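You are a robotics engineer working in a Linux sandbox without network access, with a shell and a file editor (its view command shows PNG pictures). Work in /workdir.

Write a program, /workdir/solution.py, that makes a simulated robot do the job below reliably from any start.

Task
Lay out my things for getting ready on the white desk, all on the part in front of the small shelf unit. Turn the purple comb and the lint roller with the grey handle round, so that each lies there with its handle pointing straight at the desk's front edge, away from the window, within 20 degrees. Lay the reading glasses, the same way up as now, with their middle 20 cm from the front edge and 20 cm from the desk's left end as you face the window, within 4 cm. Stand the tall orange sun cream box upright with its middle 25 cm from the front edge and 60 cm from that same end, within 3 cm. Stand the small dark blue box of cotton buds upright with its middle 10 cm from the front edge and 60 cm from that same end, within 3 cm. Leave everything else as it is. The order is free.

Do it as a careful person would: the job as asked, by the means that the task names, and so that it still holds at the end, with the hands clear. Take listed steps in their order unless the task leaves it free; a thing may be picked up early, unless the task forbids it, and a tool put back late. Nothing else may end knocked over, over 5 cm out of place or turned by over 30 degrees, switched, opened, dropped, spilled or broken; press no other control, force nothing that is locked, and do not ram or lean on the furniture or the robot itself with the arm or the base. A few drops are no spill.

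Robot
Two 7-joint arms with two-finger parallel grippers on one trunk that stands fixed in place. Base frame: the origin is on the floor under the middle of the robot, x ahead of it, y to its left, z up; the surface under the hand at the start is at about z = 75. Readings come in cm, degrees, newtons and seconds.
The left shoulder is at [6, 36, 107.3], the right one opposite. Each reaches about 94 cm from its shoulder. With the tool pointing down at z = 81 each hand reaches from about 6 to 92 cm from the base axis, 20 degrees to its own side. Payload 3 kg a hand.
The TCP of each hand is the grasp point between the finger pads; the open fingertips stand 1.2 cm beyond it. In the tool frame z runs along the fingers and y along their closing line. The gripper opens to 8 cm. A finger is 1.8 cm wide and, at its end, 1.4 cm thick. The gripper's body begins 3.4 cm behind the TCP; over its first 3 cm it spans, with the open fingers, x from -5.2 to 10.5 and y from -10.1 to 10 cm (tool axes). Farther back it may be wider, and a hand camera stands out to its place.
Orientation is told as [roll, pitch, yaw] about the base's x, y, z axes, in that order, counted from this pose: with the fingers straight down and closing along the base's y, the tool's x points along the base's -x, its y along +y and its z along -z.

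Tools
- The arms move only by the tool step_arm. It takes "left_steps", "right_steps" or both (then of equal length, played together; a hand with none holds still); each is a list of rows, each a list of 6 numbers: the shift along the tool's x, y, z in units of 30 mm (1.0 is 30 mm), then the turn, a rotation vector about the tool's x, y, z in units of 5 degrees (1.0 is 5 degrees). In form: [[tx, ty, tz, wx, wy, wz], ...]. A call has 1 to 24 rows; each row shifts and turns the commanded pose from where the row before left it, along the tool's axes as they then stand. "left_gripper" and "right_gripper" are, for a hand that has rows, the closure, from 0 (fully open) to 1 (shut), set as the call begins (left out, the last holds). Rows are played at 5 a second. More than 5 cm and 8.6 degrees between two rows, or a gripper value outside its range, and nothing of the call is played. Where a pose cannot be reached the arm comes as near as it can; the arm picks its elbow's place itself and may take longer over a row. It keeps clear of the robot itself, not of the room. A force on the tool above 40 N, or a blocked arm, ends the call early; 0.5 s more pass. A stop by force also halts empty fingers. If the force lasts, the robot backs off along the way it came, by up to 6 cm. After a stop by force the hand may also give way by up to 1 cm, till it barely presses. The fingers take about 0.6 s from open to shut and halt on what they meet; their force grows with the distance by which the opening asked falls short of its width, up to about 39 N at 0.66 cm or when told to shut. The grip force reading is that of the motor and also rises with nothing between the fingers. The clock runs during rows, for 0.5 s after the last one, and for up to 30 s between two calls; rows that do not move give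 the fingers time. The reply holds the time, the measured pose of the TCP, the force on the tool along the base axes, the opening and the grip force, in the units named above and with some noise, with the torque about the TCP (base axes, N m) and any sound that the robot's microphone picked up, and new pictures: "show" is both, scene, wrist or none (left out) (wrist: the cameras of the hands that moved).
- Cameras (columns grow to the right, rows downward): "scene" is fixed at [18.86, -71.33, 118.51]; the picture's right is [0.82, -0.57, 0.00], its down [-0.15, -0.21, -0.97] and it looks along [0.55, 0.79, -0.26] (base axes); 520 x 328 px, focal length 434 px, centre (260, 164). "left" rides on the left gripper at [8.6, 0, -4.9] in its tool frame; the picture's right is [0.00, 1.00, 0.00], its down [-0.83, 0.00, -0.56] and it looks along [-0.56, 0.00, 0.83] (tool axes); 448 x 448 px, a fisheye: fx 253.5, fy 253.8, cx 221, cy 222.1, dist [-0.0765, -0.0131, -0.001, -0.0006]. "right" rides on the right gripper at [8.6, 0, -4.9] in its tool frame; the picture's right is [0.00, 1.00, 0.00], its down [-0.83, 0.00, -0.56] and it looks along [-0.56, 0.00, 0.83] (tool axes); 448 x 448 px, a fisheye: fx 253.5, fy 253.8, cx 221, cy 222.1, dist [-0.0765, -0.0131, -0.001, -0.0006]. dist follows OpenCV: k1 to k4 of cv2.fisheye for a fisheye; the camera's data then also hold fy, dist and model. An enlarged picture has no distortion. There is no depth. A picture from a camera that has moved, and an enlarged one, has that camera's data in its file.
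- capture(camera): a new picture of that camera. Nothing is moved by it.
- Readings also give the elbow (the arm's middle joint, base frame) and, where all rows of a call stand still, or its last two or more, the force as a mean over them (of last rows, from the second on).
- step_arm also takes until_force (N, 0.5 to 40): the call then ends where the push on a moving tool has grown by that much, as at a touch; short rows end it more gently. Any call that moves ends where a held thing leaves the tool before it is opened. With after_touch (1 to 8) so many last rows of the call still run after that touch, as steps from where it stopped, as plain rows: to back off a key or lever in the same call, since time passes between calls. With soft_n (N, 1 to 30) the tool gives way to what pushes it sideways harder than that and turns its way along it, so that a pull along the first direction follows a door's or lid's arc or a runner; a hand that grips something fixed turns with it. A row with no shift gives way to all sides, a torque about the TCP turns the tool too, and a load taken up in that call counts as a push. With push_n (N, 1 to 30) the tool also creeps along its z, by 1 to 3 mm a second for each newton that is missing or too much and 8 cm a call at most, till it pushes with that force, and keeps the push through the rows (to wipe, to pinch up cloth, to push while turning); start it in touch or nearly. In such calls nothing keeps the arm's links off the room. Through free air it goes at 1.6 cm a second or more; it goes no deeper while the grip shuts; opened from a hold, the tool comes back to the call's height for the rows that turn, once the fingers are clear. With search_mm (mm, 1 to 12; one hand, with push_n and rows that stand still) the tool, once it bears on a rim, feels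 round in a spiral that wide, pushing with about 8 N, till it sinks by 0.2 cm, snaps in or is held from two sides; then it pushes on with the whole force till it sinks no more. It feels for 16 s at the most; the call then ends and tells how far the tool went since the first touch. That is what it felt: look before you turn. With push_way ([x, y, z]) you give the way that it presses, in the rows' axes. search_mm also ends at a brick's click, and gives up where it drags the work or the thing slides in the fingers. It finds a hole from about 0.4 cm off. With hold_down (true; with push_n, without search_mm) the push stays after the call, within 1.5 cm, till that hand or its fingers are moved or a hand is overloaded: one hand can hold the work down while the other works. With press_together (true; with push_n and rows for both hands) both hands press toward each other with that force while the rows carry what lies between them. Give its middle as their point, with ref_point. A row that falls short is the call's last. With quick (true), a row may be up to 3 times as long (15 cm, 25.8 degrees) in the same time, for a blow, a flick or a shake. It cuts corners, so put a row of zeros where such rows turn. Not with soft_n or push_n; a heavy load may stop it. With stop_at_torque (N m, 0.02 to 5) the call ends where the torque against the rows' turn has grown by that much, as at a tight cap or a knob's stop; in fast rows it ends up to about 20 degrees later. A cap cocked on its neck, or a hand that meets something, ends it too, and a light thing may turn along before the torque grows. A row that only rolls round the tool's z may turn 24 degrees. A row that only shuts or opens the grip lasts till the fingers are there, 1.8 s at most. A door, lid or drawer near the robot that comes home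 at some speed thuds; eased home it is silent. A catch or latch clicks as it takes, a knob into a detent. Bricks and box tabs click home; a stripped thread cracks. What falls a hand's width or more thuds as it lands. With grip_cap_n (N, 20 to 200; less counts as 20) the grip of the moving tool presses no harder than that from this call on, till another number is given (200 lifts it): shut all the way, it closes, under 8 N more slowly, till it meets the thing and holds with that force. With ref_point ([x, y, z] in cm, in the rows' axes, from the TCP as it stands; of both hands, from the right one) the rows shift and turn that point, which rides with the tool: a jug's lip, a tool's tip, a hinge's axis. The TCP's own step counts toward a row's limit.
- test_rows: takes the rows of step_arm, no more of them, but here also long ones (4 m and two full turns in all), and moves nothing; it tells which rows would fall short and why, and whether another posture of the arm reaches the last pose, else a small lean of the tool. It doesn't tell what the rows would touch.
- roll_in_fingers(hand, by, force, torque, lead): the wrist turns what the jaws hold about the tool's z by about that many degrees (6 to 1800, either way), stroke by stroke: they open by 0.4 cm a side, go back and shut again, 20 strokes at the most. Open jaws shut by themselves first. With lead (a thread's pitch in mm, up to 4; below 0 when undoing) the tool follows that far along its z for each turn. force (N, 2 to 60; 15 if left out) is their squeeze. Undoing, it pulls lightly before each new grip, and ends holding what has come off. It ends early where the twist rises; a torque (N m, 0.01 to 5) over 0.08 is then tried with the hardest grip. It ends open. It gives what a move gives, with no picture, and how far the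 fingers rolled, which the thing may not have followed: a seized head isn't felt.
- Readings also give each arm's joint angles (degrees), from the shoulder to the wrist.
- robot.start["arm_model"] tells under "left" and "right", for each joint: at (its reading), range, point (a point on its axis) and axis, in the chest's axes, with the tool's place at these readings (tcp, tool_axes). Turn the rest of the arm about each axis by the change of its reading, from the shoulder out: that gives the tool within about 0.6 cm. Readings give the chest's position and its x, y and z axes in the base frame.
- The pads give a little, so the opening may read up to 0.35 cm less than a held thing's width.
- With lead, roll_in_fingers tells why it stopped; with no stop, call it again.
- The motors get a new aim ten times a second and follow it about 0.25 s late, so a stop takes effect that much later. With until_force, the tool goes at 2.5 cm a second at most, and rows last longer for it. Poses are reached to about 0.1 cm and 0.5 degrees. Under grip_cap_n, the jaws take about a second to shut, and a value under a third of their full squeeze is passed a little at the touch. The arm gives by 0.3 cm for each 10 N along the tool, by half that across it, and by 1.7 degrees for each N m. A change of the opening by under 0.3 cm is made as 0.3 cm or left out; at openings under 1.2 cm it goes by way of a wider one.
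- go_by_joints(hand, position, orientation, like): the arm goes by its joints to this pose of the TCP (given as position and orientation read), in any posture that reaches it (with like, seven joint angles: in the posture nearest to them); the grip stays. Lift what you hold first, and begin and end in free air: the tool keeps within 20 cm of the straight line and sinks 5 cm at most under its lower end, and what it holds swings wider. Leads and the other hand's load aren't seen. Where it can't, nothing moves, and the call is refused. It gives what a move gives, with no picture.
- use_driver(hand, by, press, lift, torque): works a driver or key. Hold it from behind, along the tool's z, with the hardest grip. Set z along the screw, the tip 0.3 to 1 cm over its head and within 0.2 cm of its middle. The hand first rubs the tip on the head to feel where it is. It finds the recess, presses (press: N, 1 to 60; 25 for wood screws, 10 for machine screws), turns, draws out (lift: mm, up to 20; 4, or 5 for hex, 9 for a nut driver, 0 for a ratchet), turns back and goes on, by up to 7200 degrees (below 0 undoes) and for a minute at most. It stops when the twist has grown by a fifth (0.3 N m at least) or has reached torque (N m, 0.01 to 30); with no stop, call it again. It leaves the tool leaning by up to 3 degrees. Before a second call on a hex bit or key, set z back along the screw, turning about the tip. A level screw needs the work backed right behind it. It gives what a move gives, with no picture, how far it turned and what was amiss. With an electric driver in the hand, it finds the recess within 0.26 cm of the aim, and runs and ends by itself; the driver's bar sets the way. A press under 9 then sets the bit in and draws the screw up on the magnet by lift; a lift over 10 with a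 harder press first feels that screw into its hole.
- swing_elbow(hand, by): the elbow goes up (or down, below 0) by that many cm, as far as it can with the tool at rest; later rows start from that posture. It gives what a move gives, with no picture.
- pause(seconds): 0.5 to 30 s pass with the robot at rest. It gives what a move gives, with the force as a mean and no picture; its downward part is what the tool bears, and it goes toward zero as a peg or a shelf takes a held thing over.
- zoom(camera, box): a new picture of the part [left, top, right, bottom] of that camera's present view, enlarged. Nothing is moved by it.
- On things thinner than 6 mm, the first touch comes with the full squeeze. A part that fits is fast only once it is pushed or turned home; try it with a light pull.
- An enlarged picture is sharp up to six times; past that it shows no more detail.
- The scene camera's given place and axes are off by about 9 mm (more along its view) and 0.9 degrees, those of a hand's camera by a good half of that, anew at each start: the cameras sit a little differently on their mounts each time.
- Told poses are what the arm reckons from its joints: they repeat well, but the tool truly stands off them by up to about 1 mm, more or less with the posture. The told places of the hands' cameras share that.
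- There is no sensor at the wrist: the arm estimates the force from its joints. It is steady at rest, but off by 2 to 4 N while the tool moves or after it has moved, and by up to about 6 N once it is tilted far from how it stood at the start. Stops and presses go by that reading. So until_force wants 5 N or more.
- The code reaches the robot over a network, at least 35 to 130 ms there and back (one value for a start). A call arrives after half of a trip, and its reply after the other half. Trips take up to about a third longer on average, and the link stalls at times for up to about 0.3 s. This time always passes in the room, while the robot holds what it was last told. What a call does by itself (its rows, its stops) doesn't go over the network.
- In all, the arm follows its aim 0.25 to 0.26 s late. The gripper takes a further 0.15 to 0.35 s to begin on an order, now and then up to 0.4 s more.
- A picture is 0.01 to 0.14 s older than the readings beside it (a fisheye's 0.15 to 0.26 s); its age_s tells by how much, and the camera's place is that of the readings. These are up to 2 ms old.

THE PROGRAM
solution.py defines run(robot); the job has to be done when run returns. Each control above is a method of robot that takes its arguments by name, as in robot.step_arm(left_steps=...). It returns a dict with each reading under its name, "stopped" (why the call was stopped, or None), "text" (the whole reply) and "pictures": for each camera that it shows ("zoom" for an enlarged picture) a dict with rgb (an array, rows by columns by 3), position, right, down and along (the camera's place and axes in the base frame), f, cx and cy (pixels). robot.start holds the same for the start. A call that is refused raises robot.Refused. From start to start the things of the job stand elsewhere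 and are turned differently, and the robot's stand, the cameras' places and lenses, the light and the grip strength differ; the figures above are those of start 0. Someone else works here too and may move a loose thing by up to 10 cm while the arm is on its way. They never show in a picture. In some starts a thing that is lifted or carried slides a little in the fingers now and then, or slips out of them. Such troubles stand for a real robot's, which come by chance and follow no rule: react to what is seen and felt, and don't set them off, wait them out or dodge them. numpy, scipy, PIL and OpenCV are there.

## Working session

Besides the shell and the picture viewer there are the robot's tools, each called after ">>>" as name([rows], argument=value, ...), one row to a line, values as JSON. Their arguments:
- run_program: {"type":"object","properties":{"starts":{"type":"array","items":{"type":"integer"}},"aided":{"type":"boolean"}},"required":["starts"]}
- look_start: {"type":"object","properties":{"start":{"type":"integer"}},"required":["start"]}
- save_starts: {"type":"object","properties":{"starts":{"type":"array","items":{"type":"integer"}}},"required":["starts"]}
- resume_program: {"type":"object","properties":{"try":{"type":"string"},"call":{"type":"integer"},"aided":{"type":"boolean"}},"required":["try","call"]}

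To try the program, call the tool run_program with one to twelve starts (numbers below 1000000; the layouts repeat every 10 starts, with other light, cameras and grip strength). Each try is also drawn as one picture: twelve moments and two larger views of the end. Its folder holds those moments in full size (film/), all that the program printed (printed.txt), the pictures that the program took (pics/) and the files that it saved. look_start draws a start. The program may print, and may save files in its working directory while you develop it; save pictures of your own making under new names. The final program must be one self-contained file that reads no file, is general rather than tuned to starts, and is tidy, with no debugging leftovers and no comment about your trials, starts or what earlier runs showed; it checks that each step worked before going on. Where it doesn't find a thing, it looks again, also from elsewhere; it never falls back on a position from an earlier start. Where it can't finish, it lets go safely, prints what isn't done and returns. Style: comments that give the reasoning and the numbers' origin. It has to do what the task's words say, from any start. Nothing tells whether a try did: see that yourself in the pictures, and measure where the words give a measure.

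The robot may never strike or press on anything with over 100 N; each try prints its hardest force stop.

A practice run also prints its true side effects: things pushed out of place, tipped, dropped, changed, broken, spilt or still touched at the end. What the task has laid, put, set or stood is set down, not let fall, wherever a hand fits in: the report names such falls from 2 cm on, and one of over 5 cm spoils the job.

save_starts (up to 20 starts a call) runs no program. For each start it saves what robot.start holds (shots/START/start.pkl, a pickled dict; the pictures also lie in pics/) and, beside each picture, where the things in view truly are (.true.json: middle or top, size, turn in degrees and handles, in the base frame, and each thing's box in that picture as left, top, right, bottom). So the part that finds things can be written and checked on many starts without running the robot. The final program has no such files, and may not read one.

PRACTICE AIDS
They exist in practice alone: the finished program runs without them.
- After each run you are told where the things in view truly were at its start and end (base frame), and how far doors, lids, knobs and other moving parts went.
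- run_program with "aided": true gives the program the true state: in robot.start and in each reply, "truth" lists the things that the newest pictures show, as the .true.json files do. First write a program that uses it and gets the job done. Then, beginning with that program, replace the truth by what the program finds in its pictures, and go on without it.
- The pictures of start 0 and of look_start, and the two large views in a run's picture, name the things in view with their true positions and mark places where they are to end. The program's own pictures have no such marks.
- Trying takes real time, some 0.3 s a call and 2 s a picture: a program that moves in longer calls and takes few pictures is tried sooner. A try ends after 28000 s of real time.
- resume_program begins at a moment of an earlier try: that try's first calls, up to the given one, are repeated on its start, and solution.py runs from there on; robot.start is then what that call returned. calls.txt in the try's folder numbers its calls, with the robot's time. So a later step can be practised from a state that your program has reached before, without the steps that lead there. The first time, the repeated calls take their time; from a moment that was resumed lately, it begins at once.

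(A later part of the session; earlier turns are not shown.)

```bash
cd /workdir; cat src/30_room.py src/40_view.py
```

```text
# ----------------------------------------------------------------------------
# The desk and the room round it.  Desk measures: u from the front edge toward
# the window, v from the left end toward the right.
# ----------------------------------------------------------------------------

DESK_Z = 75.0
DESK_WIDTH = 78.5   # of the front edge, up to the side table; the shelf unit is as wide
SIDE_TABLE = 27.0   # how far the side table juts out beyond that edge
SHELF_FRONT = 31.0  # the shelf unit and what stands on it begin here
OFF_DESK = 84.0     # the middle of a thing on the desk is lower than this, that of one on the shelf higher

# The furniture as blocks (u, v and z spans), triangulated from pictures and rounded outward.
DESK_TOP = [((0, 52), (0, 220), (0, DESK_Z)), ((-SIDE_TABLE, 0), (DESK_WIDTH, 220), (0, DESK_Z))]
SHELF_UNIT = [
    ((SHELF_FRONT + 2, 52), (0, DESK_WIDTH + 1), (DESK_Z, 90)),  # lower level
    ((SHELF_FRONT, 52), (0, DESK_WIDTH + 1), (89, 95)),          # board and tray
    ((SHELF_FRONT, 52), (24, 35.3), (89, 102.5)),                # chest of drawers
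    ((34, 52), (0, 23), (95, 105)), ((34, 52), (55, DESK_WIDTH + 1), (95, 105)),  # walls of the bays
    ((35, 52), (44, 55), (95, 100.5)), ((42, 52), (23, 55), (95, 106.5)),         # small things, back row
    ((34, 46), (0, 13), (105, 110)), ((42, 52), (34, 42), (106, 109.5)),          # pens, lotion bottle
]
SURROUNDINGS = [
    ((50, 90), (-60, 220), (0, 250)),      # window
    ((20, 90), (-120, -20), (0, 250)), ((34, 90), (-20, -1), (0, 250)),  # wall left of the desk
    ((15, 52), (95, 220), (DESK_Z, 115)),  # things on the side table
]


class Desk:
    """The desk's front left corner and the direction of the window, in the base frame."""

    def __init__(self, corner, azimuth):
        self.azimuth = azimuth
        self.frame = pose((corner[0], corner[1], 0), turn(Z, azimuth))
        self.inward, self.rightward = self.frame[:3, 0], -self.frame[:3, 1]

    def at(self, u, v, z=DESK_Z):
        return place(self.frame, np.stack(np.broadcast_arrays(u, np.negative(v), z), -1))

    def measures(self, points):
        """(u, v, z) of base frame points."""
        return place(inverse(self.frame), points) * (1, -1, 1)

    def blocks(self, spans):
        return [(pose(self.at(*np.mean(span, 1)), self.frame[:3, :3]), np.ptp(span, axis=1)) for span in spans]


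# The robot's own stand and the columns under its shoulders (base frame).
OWN_STAND = [(pose((0, 0, 37)), (36, 110, 76)), (pose((6, 36, 95)), (20, 20, 42)), (pose((6, -36, 95)), (20, 20, 42))]


class Mover:
    """Moves the arms through free air, clear of the furniture, the things and each other.

    Except for a handover, only one arm is out at a time and the other waits at home.
    """

    SAFE_GAP = 2.5

    def __init__(self, arms):
        self.arms, self.desk, self.things = arms, None, []

    def other(self, arm):
        return next(each for each in self.arms if each is not arm)

    def neighbours(self, but):
        return [block for thing in self.things if thing is not but for block in thing.blocks()]

    def obstacles(self, but=None):
        if self.desk is None:  # nothing is known yet: keep above the height of any furniture
            return [(pose((120, 0, 55)), (190, 400, 110))]
        return self.desk.blocks(DESK_TOP + SURROUNDINGS + SHELF_UNIT) + self.neighbours(but)

    def gaps(self, arm, joints, but=None, hand=True, alone=False):
        """The arm's smallest gap to anything, for each posture; if `alone`, with the other arm at home."""
        upper, fore, tool = arm.shape(joints)
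        outer = np.concatenate([fore, tool], 1)
        partner = self.other(arm)
        theirs = np.concatenate(partner.shape(partner.home if alone else partner.joints), 1)
        theirs = theirs[:, theirs[0, :, 3] > 1.5] + (0, 0, 0, 3)  # the large balls, grown to cover the rest
        return np.min([clearance(np.concatenate([upper, outer if hand else fore], 1), self.obstacles(but)),
                       clearance(outer, OWN_STAND), ball_gaps(tool, upper),
                       ball_gaps(np.concatenate([upper, outer], 1), theirs)], 0)

    def shortened(self, arm, way, but):
        """As few of a way's postures as keep the hand within 1.5 cm of it, and no nearer to anything."""
        way, kept, first = np.array([arm.joints, *way]), [], 0
        points = arm.forward(way)[0][:, :3, 3]
        need = min(1.5, self.gaps(arm, way, but, alone=True).min()) - 0.3
        for last in range(2, len(way) + 1):
            if last < len(way):
                short = np.linspace(way[first], way[last], 3 * (last - first) + 1)
                passed = arm.forward(short)[0][:, :3, 3]
                off = np.linalg.norm(points[first:last, None] - passed, axis=-1).min(1).max()
                if (off < 1.5 and np.abs(way[last] - way[first]).max() < np.radians(70)
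                        and self.gaps(arm, short, but, alone=True).min() > need):
                    continue
            first = last - 1
            kept.append(way[first])
        return kept

    def route(self, arm, goal):
        """A free way in joint space: straight, or by way of one or two postures tried at random."""
        start = arm.joints
        need = min(self.SAFE_GAP, self.gaps(arm, np.array([start, goal])).min() - 0.3)

        def free(first, second):
            count = 2 + int(np.abs(second - first).max() / 0.05)
            way = np.linspace(first, second, count)
            return all(self.gaps(arm, part).min() >= need for part in (way[2::5], way) if len(part))

        if free(start, goal):
            return [goal]
        rng = np.random.default_rng(2)
        from_start, to_goal = [], []
        for spread in (0.2, 0.35, 0.5, 0.7, 0.9):
            vias = start + rng.uniform(0, 1, (60, 1)) * (goal - start) + rng.normal(0, spread, (60, 7))
            vias = vias[arm.spare(vias) > 8]
            vias = vias[self.gaps(arm, vias) > need + 2]
            for via in sorted(vias, key=lambda via: np.linalg.norm(via - start) + np.linalg.norm(via - goal))[:20]:
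                first, second = free(start, via), free(via, goal)
                if first and second:
                    return [via, goal]
                from_start += [via] * first
                to_goal += [via] * second
            for first, second in itertools.product(from_start[-5:], to_goal[-5:]):
                if free(first, second):
                    return [first, second, goal]
        return None

    def travel(self, arm, goal):
        """Take the arm to a posture."""
        self.make_room_for(arm)
        way = self.route(arm, goal)
        if way is None:
            raise NoWay(f"no free way for the {arm.side} arm")
        self.go_along(arm, way)

    @staticmethod
    def go_along(arm, way):
        for posture in way:
            # In hops of up to 70 degrees the robot's own way stays on the one that was checked.
            count = int(np.ceil(np.abs(posture - arm.joints).max() / np.radians(70) - 0.02))
            for part in np.linspace(arm.joints, posture, count + 1)[1:]:
                arm.hop(part)

    def park(self, arm):
        """Take the arm home; gives whether there was a free way."""
        way = [] if arm.at_home() else self.route(arm, arm.home)
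        self.go_along(arm, way or [])
        return way is not None

    def make_room_for(self, arm):
        """Send the other arm home unless it holds something; if this one bars its way, this one goes first."""
        partner = self.other(arm)
        if not len(partner.load) and not self.park(partner) and not len(arm.load) and self.park(arm):
            self.park(partner)

    def take_up(self, options):
        """Bring a hand to the first of the (arm, tool pose) options that it reaches freely."""
        for arm, target in options:
            if clearance(place_balls(target, hand_balls(arm.opening)), self.obstacles()) < self.SAFE_GAP:
                continue
            joints = arm.postures(target, 16)
            if len(joints):
                joints = joints[(arm.spare(joints) > 6) & (self.gaps(arm, joints, alone=True) > 2)]
            if len(joints):
                try:
                    self.travel(arm, min(joints, key=lambda posture: np.linalg.norm(posture - arm.joints)))
                    return arm
                except NoWay:
                    pass
        return None


# ----------------------------------------------------------------------------
# Pictures.
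# ----------------------------------------------------------------------------

class View:
    """A picture with its camera.  Pixel coordinates are whole at pixel middles."""

    def __init__(self, picture, arm=None):
        self.rgb = np.ascontiguousarray(picture["rgb"])
        axes = np.column_stack([picture["right"], picture["down"], picture["along"]])
        self.frame = pose(picture["position"], Rotation.from_matrix(axes).as_matrix())
        self.focal = np.array([picture["f"], picture.get("fy", picture["f"])])
        self.centre = np.array([picture["cx"], picture["cy"]]) - 0.5
        self.lens = np.asarray(picture["dist"]) if picture.get("model") == "fisheye" else None
        self.free = np.ones(self.rgb.shape[:2], np.uint8)  # where the own hand hides nothing
        self.cues = {}
        if arm is not None:
            self.tool, self.opening = arm.tool, arm.opening
            if arm.camera_shift is not None:
                self.frame = shifted(self.frame, self.tool[:3, :3] @ arm.camera_shift)
            self.mask_hand(0.15 if arm.camera_shift is not None else 0.9)

    @property
    def origin(self):
        return self.frame[:3, 3]

    def project(self, points):
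        """Pixels of base frame points; far outside the picture for those behind the camera."""
        local = (np.asarray(points, float) - self.origin) @ self.frame[:3, :3]
        across, depth = local[..., :2], local[..., 2:]
        if self.lens is None:
            flat = np.where(depth > 0.1, across / np.maximum(depth, 0.1), 30.0)
        else:
            radius = np.linalg.norm(across, axis=-1, keepdims=True) + 1e-9
            angle = np.arctan2(radius, depth)
            bent = angle * (1 + sum(k * angle ** (2 * i + 2) for i, k in enumerate(self.lens)))
            flat = np.where(angle < 1.2, across * bent / radius, 30.0)
        return flat * self.focal + self.centre

    def rays(self, pixels):
        """Directions in the base frame through pixels."""
        flat = (np.asarray(pixels, float) - self.centre) / self.focal
        if self.lens is not None:
            bent = np.linalg.norm(flat, axis=-1, keepdims=True) + 1e-9
            angle = bent
            for _ in range(8):
                angle = np.minimum(bent / (1 + sum(k * angle ** (2 * i + 2) for i, k in enumerate(self.lens))), 1.4)
            flat = flat * np.tan(angle) / bent
        return unit(np.concatenate([flat, np.ones_like(flat[..., :1])], -1)) @ self.frame[:3, :3].T

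    def mask_hand(self, slack):
        """Strike out the hand's body, its fingers and the fisheye's black corners."""
        rows, columns = self.free.shape
        rays = self.rays(np.stack(np.meshgrid(np.arange(columns), np.arange(rows)), -1))
        in_tool = rays @ self.tool[:3, :3]
        self.free[np.arctan2(-in_tool[..., 0], in_tool[..., 2]) > np.radians(73)] = 0  # the body begins at 77
        if self.lens is not None:
            self.free[rays @ self.frame[:3, 2] < np.cos(np.radians(56))] = 0
        for side in (-1, 1):
            inner = self.opening / 2 - slack
            across = (-FINGER_WIDTH / 2 - slack, FINGER_WIDTH / 2 + slack)
            # The pad with its shell, then the link that slants outward from it: (y, y, z) at both ends.
            for ends in (((0, 1.5, FINGERTIP + slack), (0, 1.6, -0.4 - slack)), ((0.8, 1.6, -0.4), (0.5, 3.5, -3.4))):
                part = np.vstack([grid(across, side * (inner + np.array([near, far + 2 * slack])), (z,))
                                  for near, far, z in ends])
                outline = self.project(place(self.tool, part)).round().astype(np.int32)
                cv2.fillConvexPoly(self.free, cv2.convexHull(outline), 0)

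    def cue(self, name):
        """An image of one property; shares of colour and logarithms do not change with the light."""
        if name not in self.cues:
            red, green, blue = cv2.split(cv2.GaussianBlur(self.rgb.astype(np.float32), (0, 0), 0.8))
            whole = red + green + blue + 30  # the 30 keeps down the grain of dark parts
            self.cues[name] = {
                "lightness": lambda: np.log(whole),
                "purple": lambda: (np.minimum(red, blue) - green) / whole,
                "blue": lambda: np.minimum(blue - np.maximum(red, green), 2 * (green - red) + 0.2 * whole) / whole,
                "orange": lambda: np.minimum(green - blue, 2 * (red - green) + 0.15 * whole) / whole,
            }[name]()
        return self.cues[name]

    def sees(self, points):
        return lookup(self.free, self.project(points), cv2.INTER_NEAREST) > 0

    def sample(self, image, points):
        return lookup(image, self.project(points))


def lookup(image, pixels, method=cv2.INTER_LINEAR):
    """An image's values at pixels (..., 2); zero outside."""
    flat = pixels.reshape(-1, 2).astype(np.float32)
    padded = np.zeros((-(-len(flat) // 1024) * 1024, 2), np.float32)  # remap wants a picture-like map
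    padded[:len(flat)] = flat
    values = cv2.remap(image, padded.reshape(-1, 1024, 2), None, method)
    return values.reshape((-1,) + image.shape[2:])[:len(flat)].reshape(pixels.shape[:-1] + image.shape[2:])


def tool_looking(camera, target, roll):
    """The tool pose with its camera at a place, looking at a target.

    The fingers lie to the side of the picture that faces `roll`, a direction.
    """
    along = unit(np.asarray(target) - camera)
    right = unit(np.cross(roll, along))
    return pose(camera, np.column_stack([right, np.cross(along, right), along])) @ inverse(CAMERA_MOUNT)
```

```bash
cd /workdir; cat src/50_vision.py src/55_shapes.py
```

```text
# ----------------------------------------------------------------------------
# Fitting shapes to pictures.  A shape is judged by what its edges separate, not
# by absolute colours, so that light, shadows and colour cast matter little.
# Functions here take stacks of poses (n, 4, 4) and judge them all at once.
# ----------------------------------------------------------------------------

def edges_along(line, step):
    """Points about `step` apart on a polyline, and its direction at each."""
    line = np.asarray(line, float)
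    points, tangents = [], []
    for first, second in zip(line, line[1:]):
        count = max(1, round(np.linalg.norm(second - first) / step))
        points += [first + (i + 0.5) / count * (second - first) for i in range(count)]
        tangents += [unit(second - first)] * count
    return np.array([points, tangents])


def eye_in(view, poses):
    """The camera's place in each pose's frame: (n, 1, 3)."""
    return (view.origin - poses[:, None, :3, 3]) @ poses[:, :3, :3]


def probe(view, cue, poses, edges, gap, parts=(1, -1)):
    """A cue's values beside edge points, at these parts of `gap` to the left, and what is in sight."""
    spin = np.swapaxes(poses[:, :3, :3], 1, 2)
    points = edges[0] @ spin + poses[:, None, :3, 3]
    sight = view.origin - points
    pixel = np.linalg.norm(sight, axis=-1, keepdims=True) / view.focal[0]
    aside = unit(np.cross(sight, edges[1] @ spin)) * np.maximum(gap, 1.2 * pixel)
    left, right = view.project(points + aside), view.project(points - aside)
    seen = lookup(view.free, left, cv2.INTER_NEAREST) & lookup(view.free, right, cv2.INTER_NEAREST)
    return *(lookup(view.cue(cue), right + (1 + part) / 2 * (left - right)) for part in parts), seen


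def evidence(values, seen, weights=1.0):
    """Per pose: the weighted sum of the values in sight, the weight in sight, and the whole weight."""
    weights = np.broadcast_to(weights, seen.shape)
    return np.array([(values * seen * weights).sum(1), (seen * weights).sum(1), weights.sum(1)])


def rating(pieces, doubt=0.0):
    """The mean of the evidence in sight, from 0 to 1.

    What is hidden counts against it by the part `doubt`, and fully beyond 40 % of the whole.
    """
    total, seen, whole = sum(pieces)
    seen = np.maximum(seen, 0.6 * whole + 1e-6)
    return total / (seen + doubt * (whole - seen))


def nudged(start, changes, axes=np.eye(3)):
    """Poses shifted along and turned about the axes through their own middle, by changes (n, 6)."""
    poses = np.tile(start, (len(changes), 1, 1))
    poses[:, :3, 3] += changes[:, :3] @ axes.T
    poses[:, :3, :3] = Rotation.from_rotvec(changes[:, 3:] @ axes.T, degrees=True).as_matrix() @ start[:3, :3]
    return poses


def refine(rate, start, spread, gaps, axes=np.eye(3), rounds=4):
    """The best pose near `start` and its rating, by drawing ever closer round the best draws.

    `spread` is how far it may be off along and about the axes; `gaps` go from coarse to fine.
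    """
    rng = np.random.default_rng(3)
    spread = np.asarray(spread, float)
    middle, scatter = np.zeros(6), np.diag(spread ** 2)
    for gap in np.repeat(gaps, rounds):
        draws = rng.multivariate_normal(middle, scatter, 130, method="eigh")
        best = draws[np.argsort(-rate(nudged(start, draws, axes), gap))[:13]]
        scatter = 0.7 * (best - middle).T @ (best - middle) / len(best) + 0.3 * scatter
        middle = best.mean(0)
    found = nudged(start, middle[None], axes)
    return rate(found, gaps[-1])[0], found[0]


def best_seeds(rate, seeds, gap, count, distance=2.0, angle=20.0):
    """The best few of many poses, no two of them alike."""
    ratings = np.concatenate([rate(seeds[i:i + 2000], gap) for i in range(0, len(seeds), 2000)])
    kept = []
    for seed in seeds[np.argsort(-ratings)[:400]]:
        if all(farness(seed, other, distance, angle) > 1 for other in kept):
            kept.append(seed)
            if len(kept) == count:
                break
    return kept


def spread_over(places, axes, swings):
    """Poses at all the places, with the axes turned about the vertical by all the swings."""
    poses = np.tile(np.eye(4), (len(places), len(swings), 1, 1))
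    poses[..., :3, 3] = np.asarray(places)[:, None]
    poses[..., :3, :3] = [turn(Z, swing) @ axes for swing in swings]
    return poses.reshape(-1, 4, 4)


def camera_shift(view):
    """How far the camera truly sits from its told place (tool axes), and how sure that is.

    The fingers are where the readings say, so any offset in the picture is the
    camera's.  The lines are those on a finger's face toward the camera, measured
    in enlarged pictures: y from the pad's surface outward, and z.
    """
    lines = [([(0.95, 1.1), (0.95, -0.3)], True),                    # white shell against the dark pad
             ([(1.45, -0.25), (1.45, 1.1)], False), ([(1.4, 1.2), (0.1, 1.2)], False),  # outline of the tip
             ([(0.05, -0.35), (0.8, -0.35)], False), ([(0, -0.3), (0, 0.35)], False),   # back and face of the pad
             ([(0.9, -0.45), (1.7, -1.8)], False), ([(2.45, -1.7), (1.65, -0.45)], False)]  # the slanting link
    edges, signs = [], []
    for side, (line, signed) in itertools.product((1, -1), lines):
        edges.append(edges_along([(FINGER_WIDTH / 2, side * (view.opening / 2 + y), z) for y, z in line], 0.25))
        signs += [side * signed] * edges[-1].shape[1]
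    edges, signs = np.concatenate(edges, 1), np.array(signs)

    def rate(poses, gap):
        left, right, _ = probe(view, "lightness", poses, edges, gap)
        step = np.where(signs, signs * (left - right), np.abs(left - right))
        return np.average(np.tanh(step / 0.25), axis=1, weights=1 + 2 * np.abs(signs))

    # The mount is off by some 0.5 cm across the view and twice that along it.
    sight = view.frame[:3, :3]
    shifts = grid(np.arange(-1.5, 1.6, 0.2), np.arange(-1.5, 1.6, 0.2), np.arange(-2.7, 2.8, 0.3))
    seeds = nudged(view.tool, np.hstack([shifts, 0 * shifts]), sight)
    rated, seen = max((refine(rate, seed, (0.1, 0.1, 0.25, 0, 0, 0), (0.14, 0.08, 0.05), sight)
                       for seed in best_seeds(rate, seeds, 0.16, 4, 0.5)), key=lambda fit: fit[0])
    return rated, (view.tool[:3, 3] - seen[:3, 3]) @ view.tool[:3, :3]


EDGE_SHOWING = (0.4, -0.2, 0)  # the white of the top goes on a little round its edges


def find_desk(views):
    """The desk from its outline, white against the floor, and the ratings of that outline's four parts.

    They are the left end, the front edge and the side table's two edges; it takes them all
    to tell the desk's corner from the side table's.  In the desk's frame x is u and y is -v.
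    """
    lines = [[(24, 0, 0), (2, 0, 0)], [(0, -2, 0), (0, 2 - DESK_WIDTH, 0)],
             [(-2, -DESK_WIDTH, 0), (2 - SIDE_TABLE, -DESK_WIDTH, 0)],
             [(-SIDE_TABLE, -DESK_WIDTH - 3, 0), (-SIDE_TABLE, -DESK_WIDTH - 30, 0)]]
    middle = pose((0, -DESK_WIDTH / 2, 0))  # turning about the front edge's middle decouples turn and shift
    parts = [edges_along(place(inverse(middle), line), step) for line, step in zip(lines, (2, 4, 2.5, 5))]

    def rating_of(edges, poses, gap):
        """The mean over a part's points; one that no view shows counts as nothing."""
        left, right, seen = np.swapaxes([probe(view, "lightness", poses, edges, gap) for view in views], 0, 1)
        return ((np.tanh((left - right) / 0.3) * seen).sum(0) / np.maximum(1, seen.sum(0))).mean(1)

    def ratings(poses, gap):
        return np.array([rating_of(edges, poses, gap) for edges in parts])

    def rate(poses, gap):
        return np.average(ratings(poses, gap), 0, weights=(2, 4, 2, 1))

    places = grid(np.arange(20, 80, 2.5), np.arange(-70, 70, 2.5), (DESK_Z,))  # anywhere within reach
    seeds = best_seeds(rate, spread_over(places, np.eye(3), np.arange(-75, 76, 5)), 2.0, 6, 6, 12)
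    found = max((refine(rate, seed, (1.5, 1.5, 0, 0, 0, 2.5), (1.5, 0.7, 0.3)) for seed in seeds),
                key=lambda fit: fit[0])[1]
    corner = found @ inverse(middle) @ pose(EDGE_SHOWING)
    return Desk(corner[:3, 3], heading(corner[:3, 0])), ratings(found[None], 0.6)[:, 0]


# ----------------------------------------------------------------------------
# What the things look like, each in its own frame; the measures were taken from
# enlarged pictures.  Every function gives the evidence for a stack of poses.
# ----------------------------------------------------------------------------

COARSE = 0.8  # the gap for choosing among seeds, which lie 1.3 cm and 10 degrees apart

# Anticlockwise: teeth, neck, handle and back.
COMB_OUTLINE = edges_along([(x, y, 0) for x, y in (
    (-7.0, -1.1), (0.35, -1.1), (0.35, 0.3), (1.8, -0.08), (6.8, -0.08), (6.8, 1.17), (-7.0, 1.2), (-7.0, -1.1))], 0.7)


def comb_evidence(view, poses, gap):
    """Purple inside the outline and not outside."""
    left, right, seen = probe(view, "purple", poses, COMB_OUTLINE, min(gap, 0.7))
    face = np.sign(eye_in(view, poses)[..., 2])  # seen from beneath, the outline runs clockwise
    across = 1 + np.abs(COMB_OUTLINE[1, :, 1])   # the few edges across it fix its place lengthwise
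    return evidence(np.tanh(face * (left - right) / 0.05), seen, across)


ROLL_RADIUS, ROLL_ENDS = 2.55, (-10.95, -0.95)
ROLLER_HANDLE = np.array([(0.3, 1.15), (2.0, 1.15), (6.5, 1.45), (8.0, 1.45), (10.0, 1.3)]).T  # x and radius
ROLLER_TIP = 11.0


def roller_evidence(view, poses, gap):
    """The outline of a body of revolution that is plain along its length.

    On the whole the roll is lighter and the handle darker than the desk, which
    guides the coarse search.  In the hand's shadow an edge may be of either sign,
    so the fine fit takes any step, less the soft slope that goes on beyond the gap.
    """
    toward = unit(eye_in(view, poses) * (0, 1, 1))
    beside = np.cross(toward, X)

    def probes(along, radius, angles, crosswise, parts):
        angles = np.radians(np.broadcast_to(angles, np.shape(along)))[:, None]
        outward = np.cos(angles) * toward + np.sin(angles) * beside
        points = along[:, None] * X + np.reshape(radius, (-1, 1)) * outward
        tangents = np.cross(X, outward) if crosswise else X + 0 * outward
        return probe(view, "lightness", poses, (points, tangents), gap, parts)

    def edge(sign, *where):
        left, right, far_left, far_right, seen = probes(*where, (1, -1, 2, -2))
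        step = left - right
        if gap > COARSE - 0.1:
            step = np.tanh(np.sign(sign) * step / 0.12)
            return evidence(np.maximum(step, -0.4 * step), seen, abs(sign))
        if gap < 0.4:
            step = 1.6 * (2 * step - (far_left - far_right))
        steady = ndimage.uniform_filter1d(np.tanh(step / 0.12), 4)  # grain has no steady sign
        return evidence(np.abs(steady), seen, abs(sign))

    def grain(along, radius):
        shade, seen = probes(along, radius, 0, False, (0,))
        return evidence(np.abs(np.diff(shade, 2)), seen[:, 2:] & seen[:, 1:-1] & seen[:, :-2])

    roll, handle = np.linspace(-10.0, -1.9, 7), np.linspace(0.3, 9.8, 9)
    of_roll, of_handle = 0, edge(2, np.array([ROLLER_TIP]), 0.0, 0, True)
    for side, end in zip((1, -1), ROLL_ENDS):
        of_roll += edge(side, np.full(7, end), ROLL_RADIUS, np.linspace(-65, 65, 7), True)
        of_roll += edge(-side, roll, ROLL_RADIUS, 90 * side, False)
        of_handle += edge(side, handle, np.interp(handle, *ROLLER_HANDLE), 90 * side, False)
    rough, count, _ = grain(roll, ROLL_RADIUS) + grain(handle[2:-1], 1.3)  # the handle has a hole at its end
    total = of_roll + of_handle
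    total[0] /= 1 + (rough / (count + 1e-6) / 0.2) ** 2
    total[0] *= np.minimum(1, 0.5 + of_handle[1] / of_handle[2])  # the roll alone does not tell which way it points
    return total


def glasses_wires():
    """Middle lines of rims, bridge and folded temples; the lenses face -y."""
    rim = [(0.7, 0.4), (1.1, 1.05), (2.0, 1.32), (4.4, 1.32), (5.3, 1.05), (5.7, 0.4)]
    rim += [(x, -z) for x, z in rim[::-1]] + rim[:1]
    half = [[(x, 0.08 * x - 0.97, z) for x, z in rim], [(0, -0.95, 0.93), (0.8, -0.9, 0.6)],
            [(5.6, -0.5, 0.87), (6.3, 0.1, 0.88), (-3.0, 0.68, 0.35), (-5.45, 0.92, -1.3)]]
    return np.concatenate([edges_along(np.multiply(line, (side, 1, 1)), 0.8) for side in (1, -1) for line in half], 1)


GLASSES_WIRES = glasses_wires()
WIRE_RADIUS = 0.18


def glasses_evidence(view, poses, gap):
    """A dark wire with something lighter on both sides; a coarse gap lets the wire be a little off."""
    across = np.linspace(-0.5, 0.5, 1 + 2 * int(gap / 0.3) + 2)[1:-1] * 2 * gap / (gap + WIRE_RADIUS)
    left, right, *middle, seen = probe(view, "lightness", poses, GLASSES_WIRES, gap + WIRE_RADIUS, (1, -1, *across))
    wire = np.min(middle, 0)
    return evidence((np.tanh((left - wire) / 0.25) + np.tanh((right - wire) / 0.25)) / 2, seen)


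def box_edges(size):
    """Edge points, their directions, and the normals of the faces to their left and right."""
    size = size - 0.1  # the edges are rounded
    rows = []
    for first, second, one, two in itertools.product(range(3), range(3), (1, -1), (1, -1)):
        if first < second:
            left, right = one * np.eye(3)[first], two * np.eye(3)[second]
            along = np.cross(left, right)
            count = int(np.abs(along) @ size / 1.5) + 3
            rows += [(((left + right) / 2 + along * ((i + 0.5) / count - 0.5)) * size, along, left, right)
                     for i in range(count)]
    return np.swapaxes(rows, 0, 1)


def box_evidence(view, poses, gap, edges, colour, lowest):
    """The box's colour inside its outline and not outside; what is under `lowest` is taken as hidden.

    Glare bleaches single faces, so a change of shade will do for an edge as long
    as the box as a whole has the colour.
    """
    sight = eye_in(view, poses) - edges[0]
    above = poses[:, 2, :3] @ edges[0].T + poses[:, 2, 3:] > lowest
    left_shows, right_shows = ((sight * normals).sum(-1) > 0 for normals in edges[2:])
    inside = 1.0 * left_shows - right_shows
    left, right, seen = probe(view, colour, poses, edges, gap)
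    seen = seen & above
    tint = np.where(inside, inside * (left - right), np.abs(left - right))
    coloured = sum(evidence(np.clip(side / 0.06, 0, 1), seen, shows)
                   for side, shows in ((left, left_shows), (right, right_shows)))
    left, right, _ = probe(view, "lightness", poses, edges, gap)
    edge = np.tanh(tint / 0.06 + np.abs(left - right) / np.where(inside, 0.5, 0.15))
    share = np.minimum(1, 1.5 * coloured[0] / (coloured[1] + 1e-6))
    weights = np.abs(inside) + 0.6 * (left_shows & right_shows)
    # Being hidden in the tray is to be expected, and counts only a little against a fit.
    return evidence(edge * share[:, None], seen, weights * np.where(above, 1, 0.3))
```

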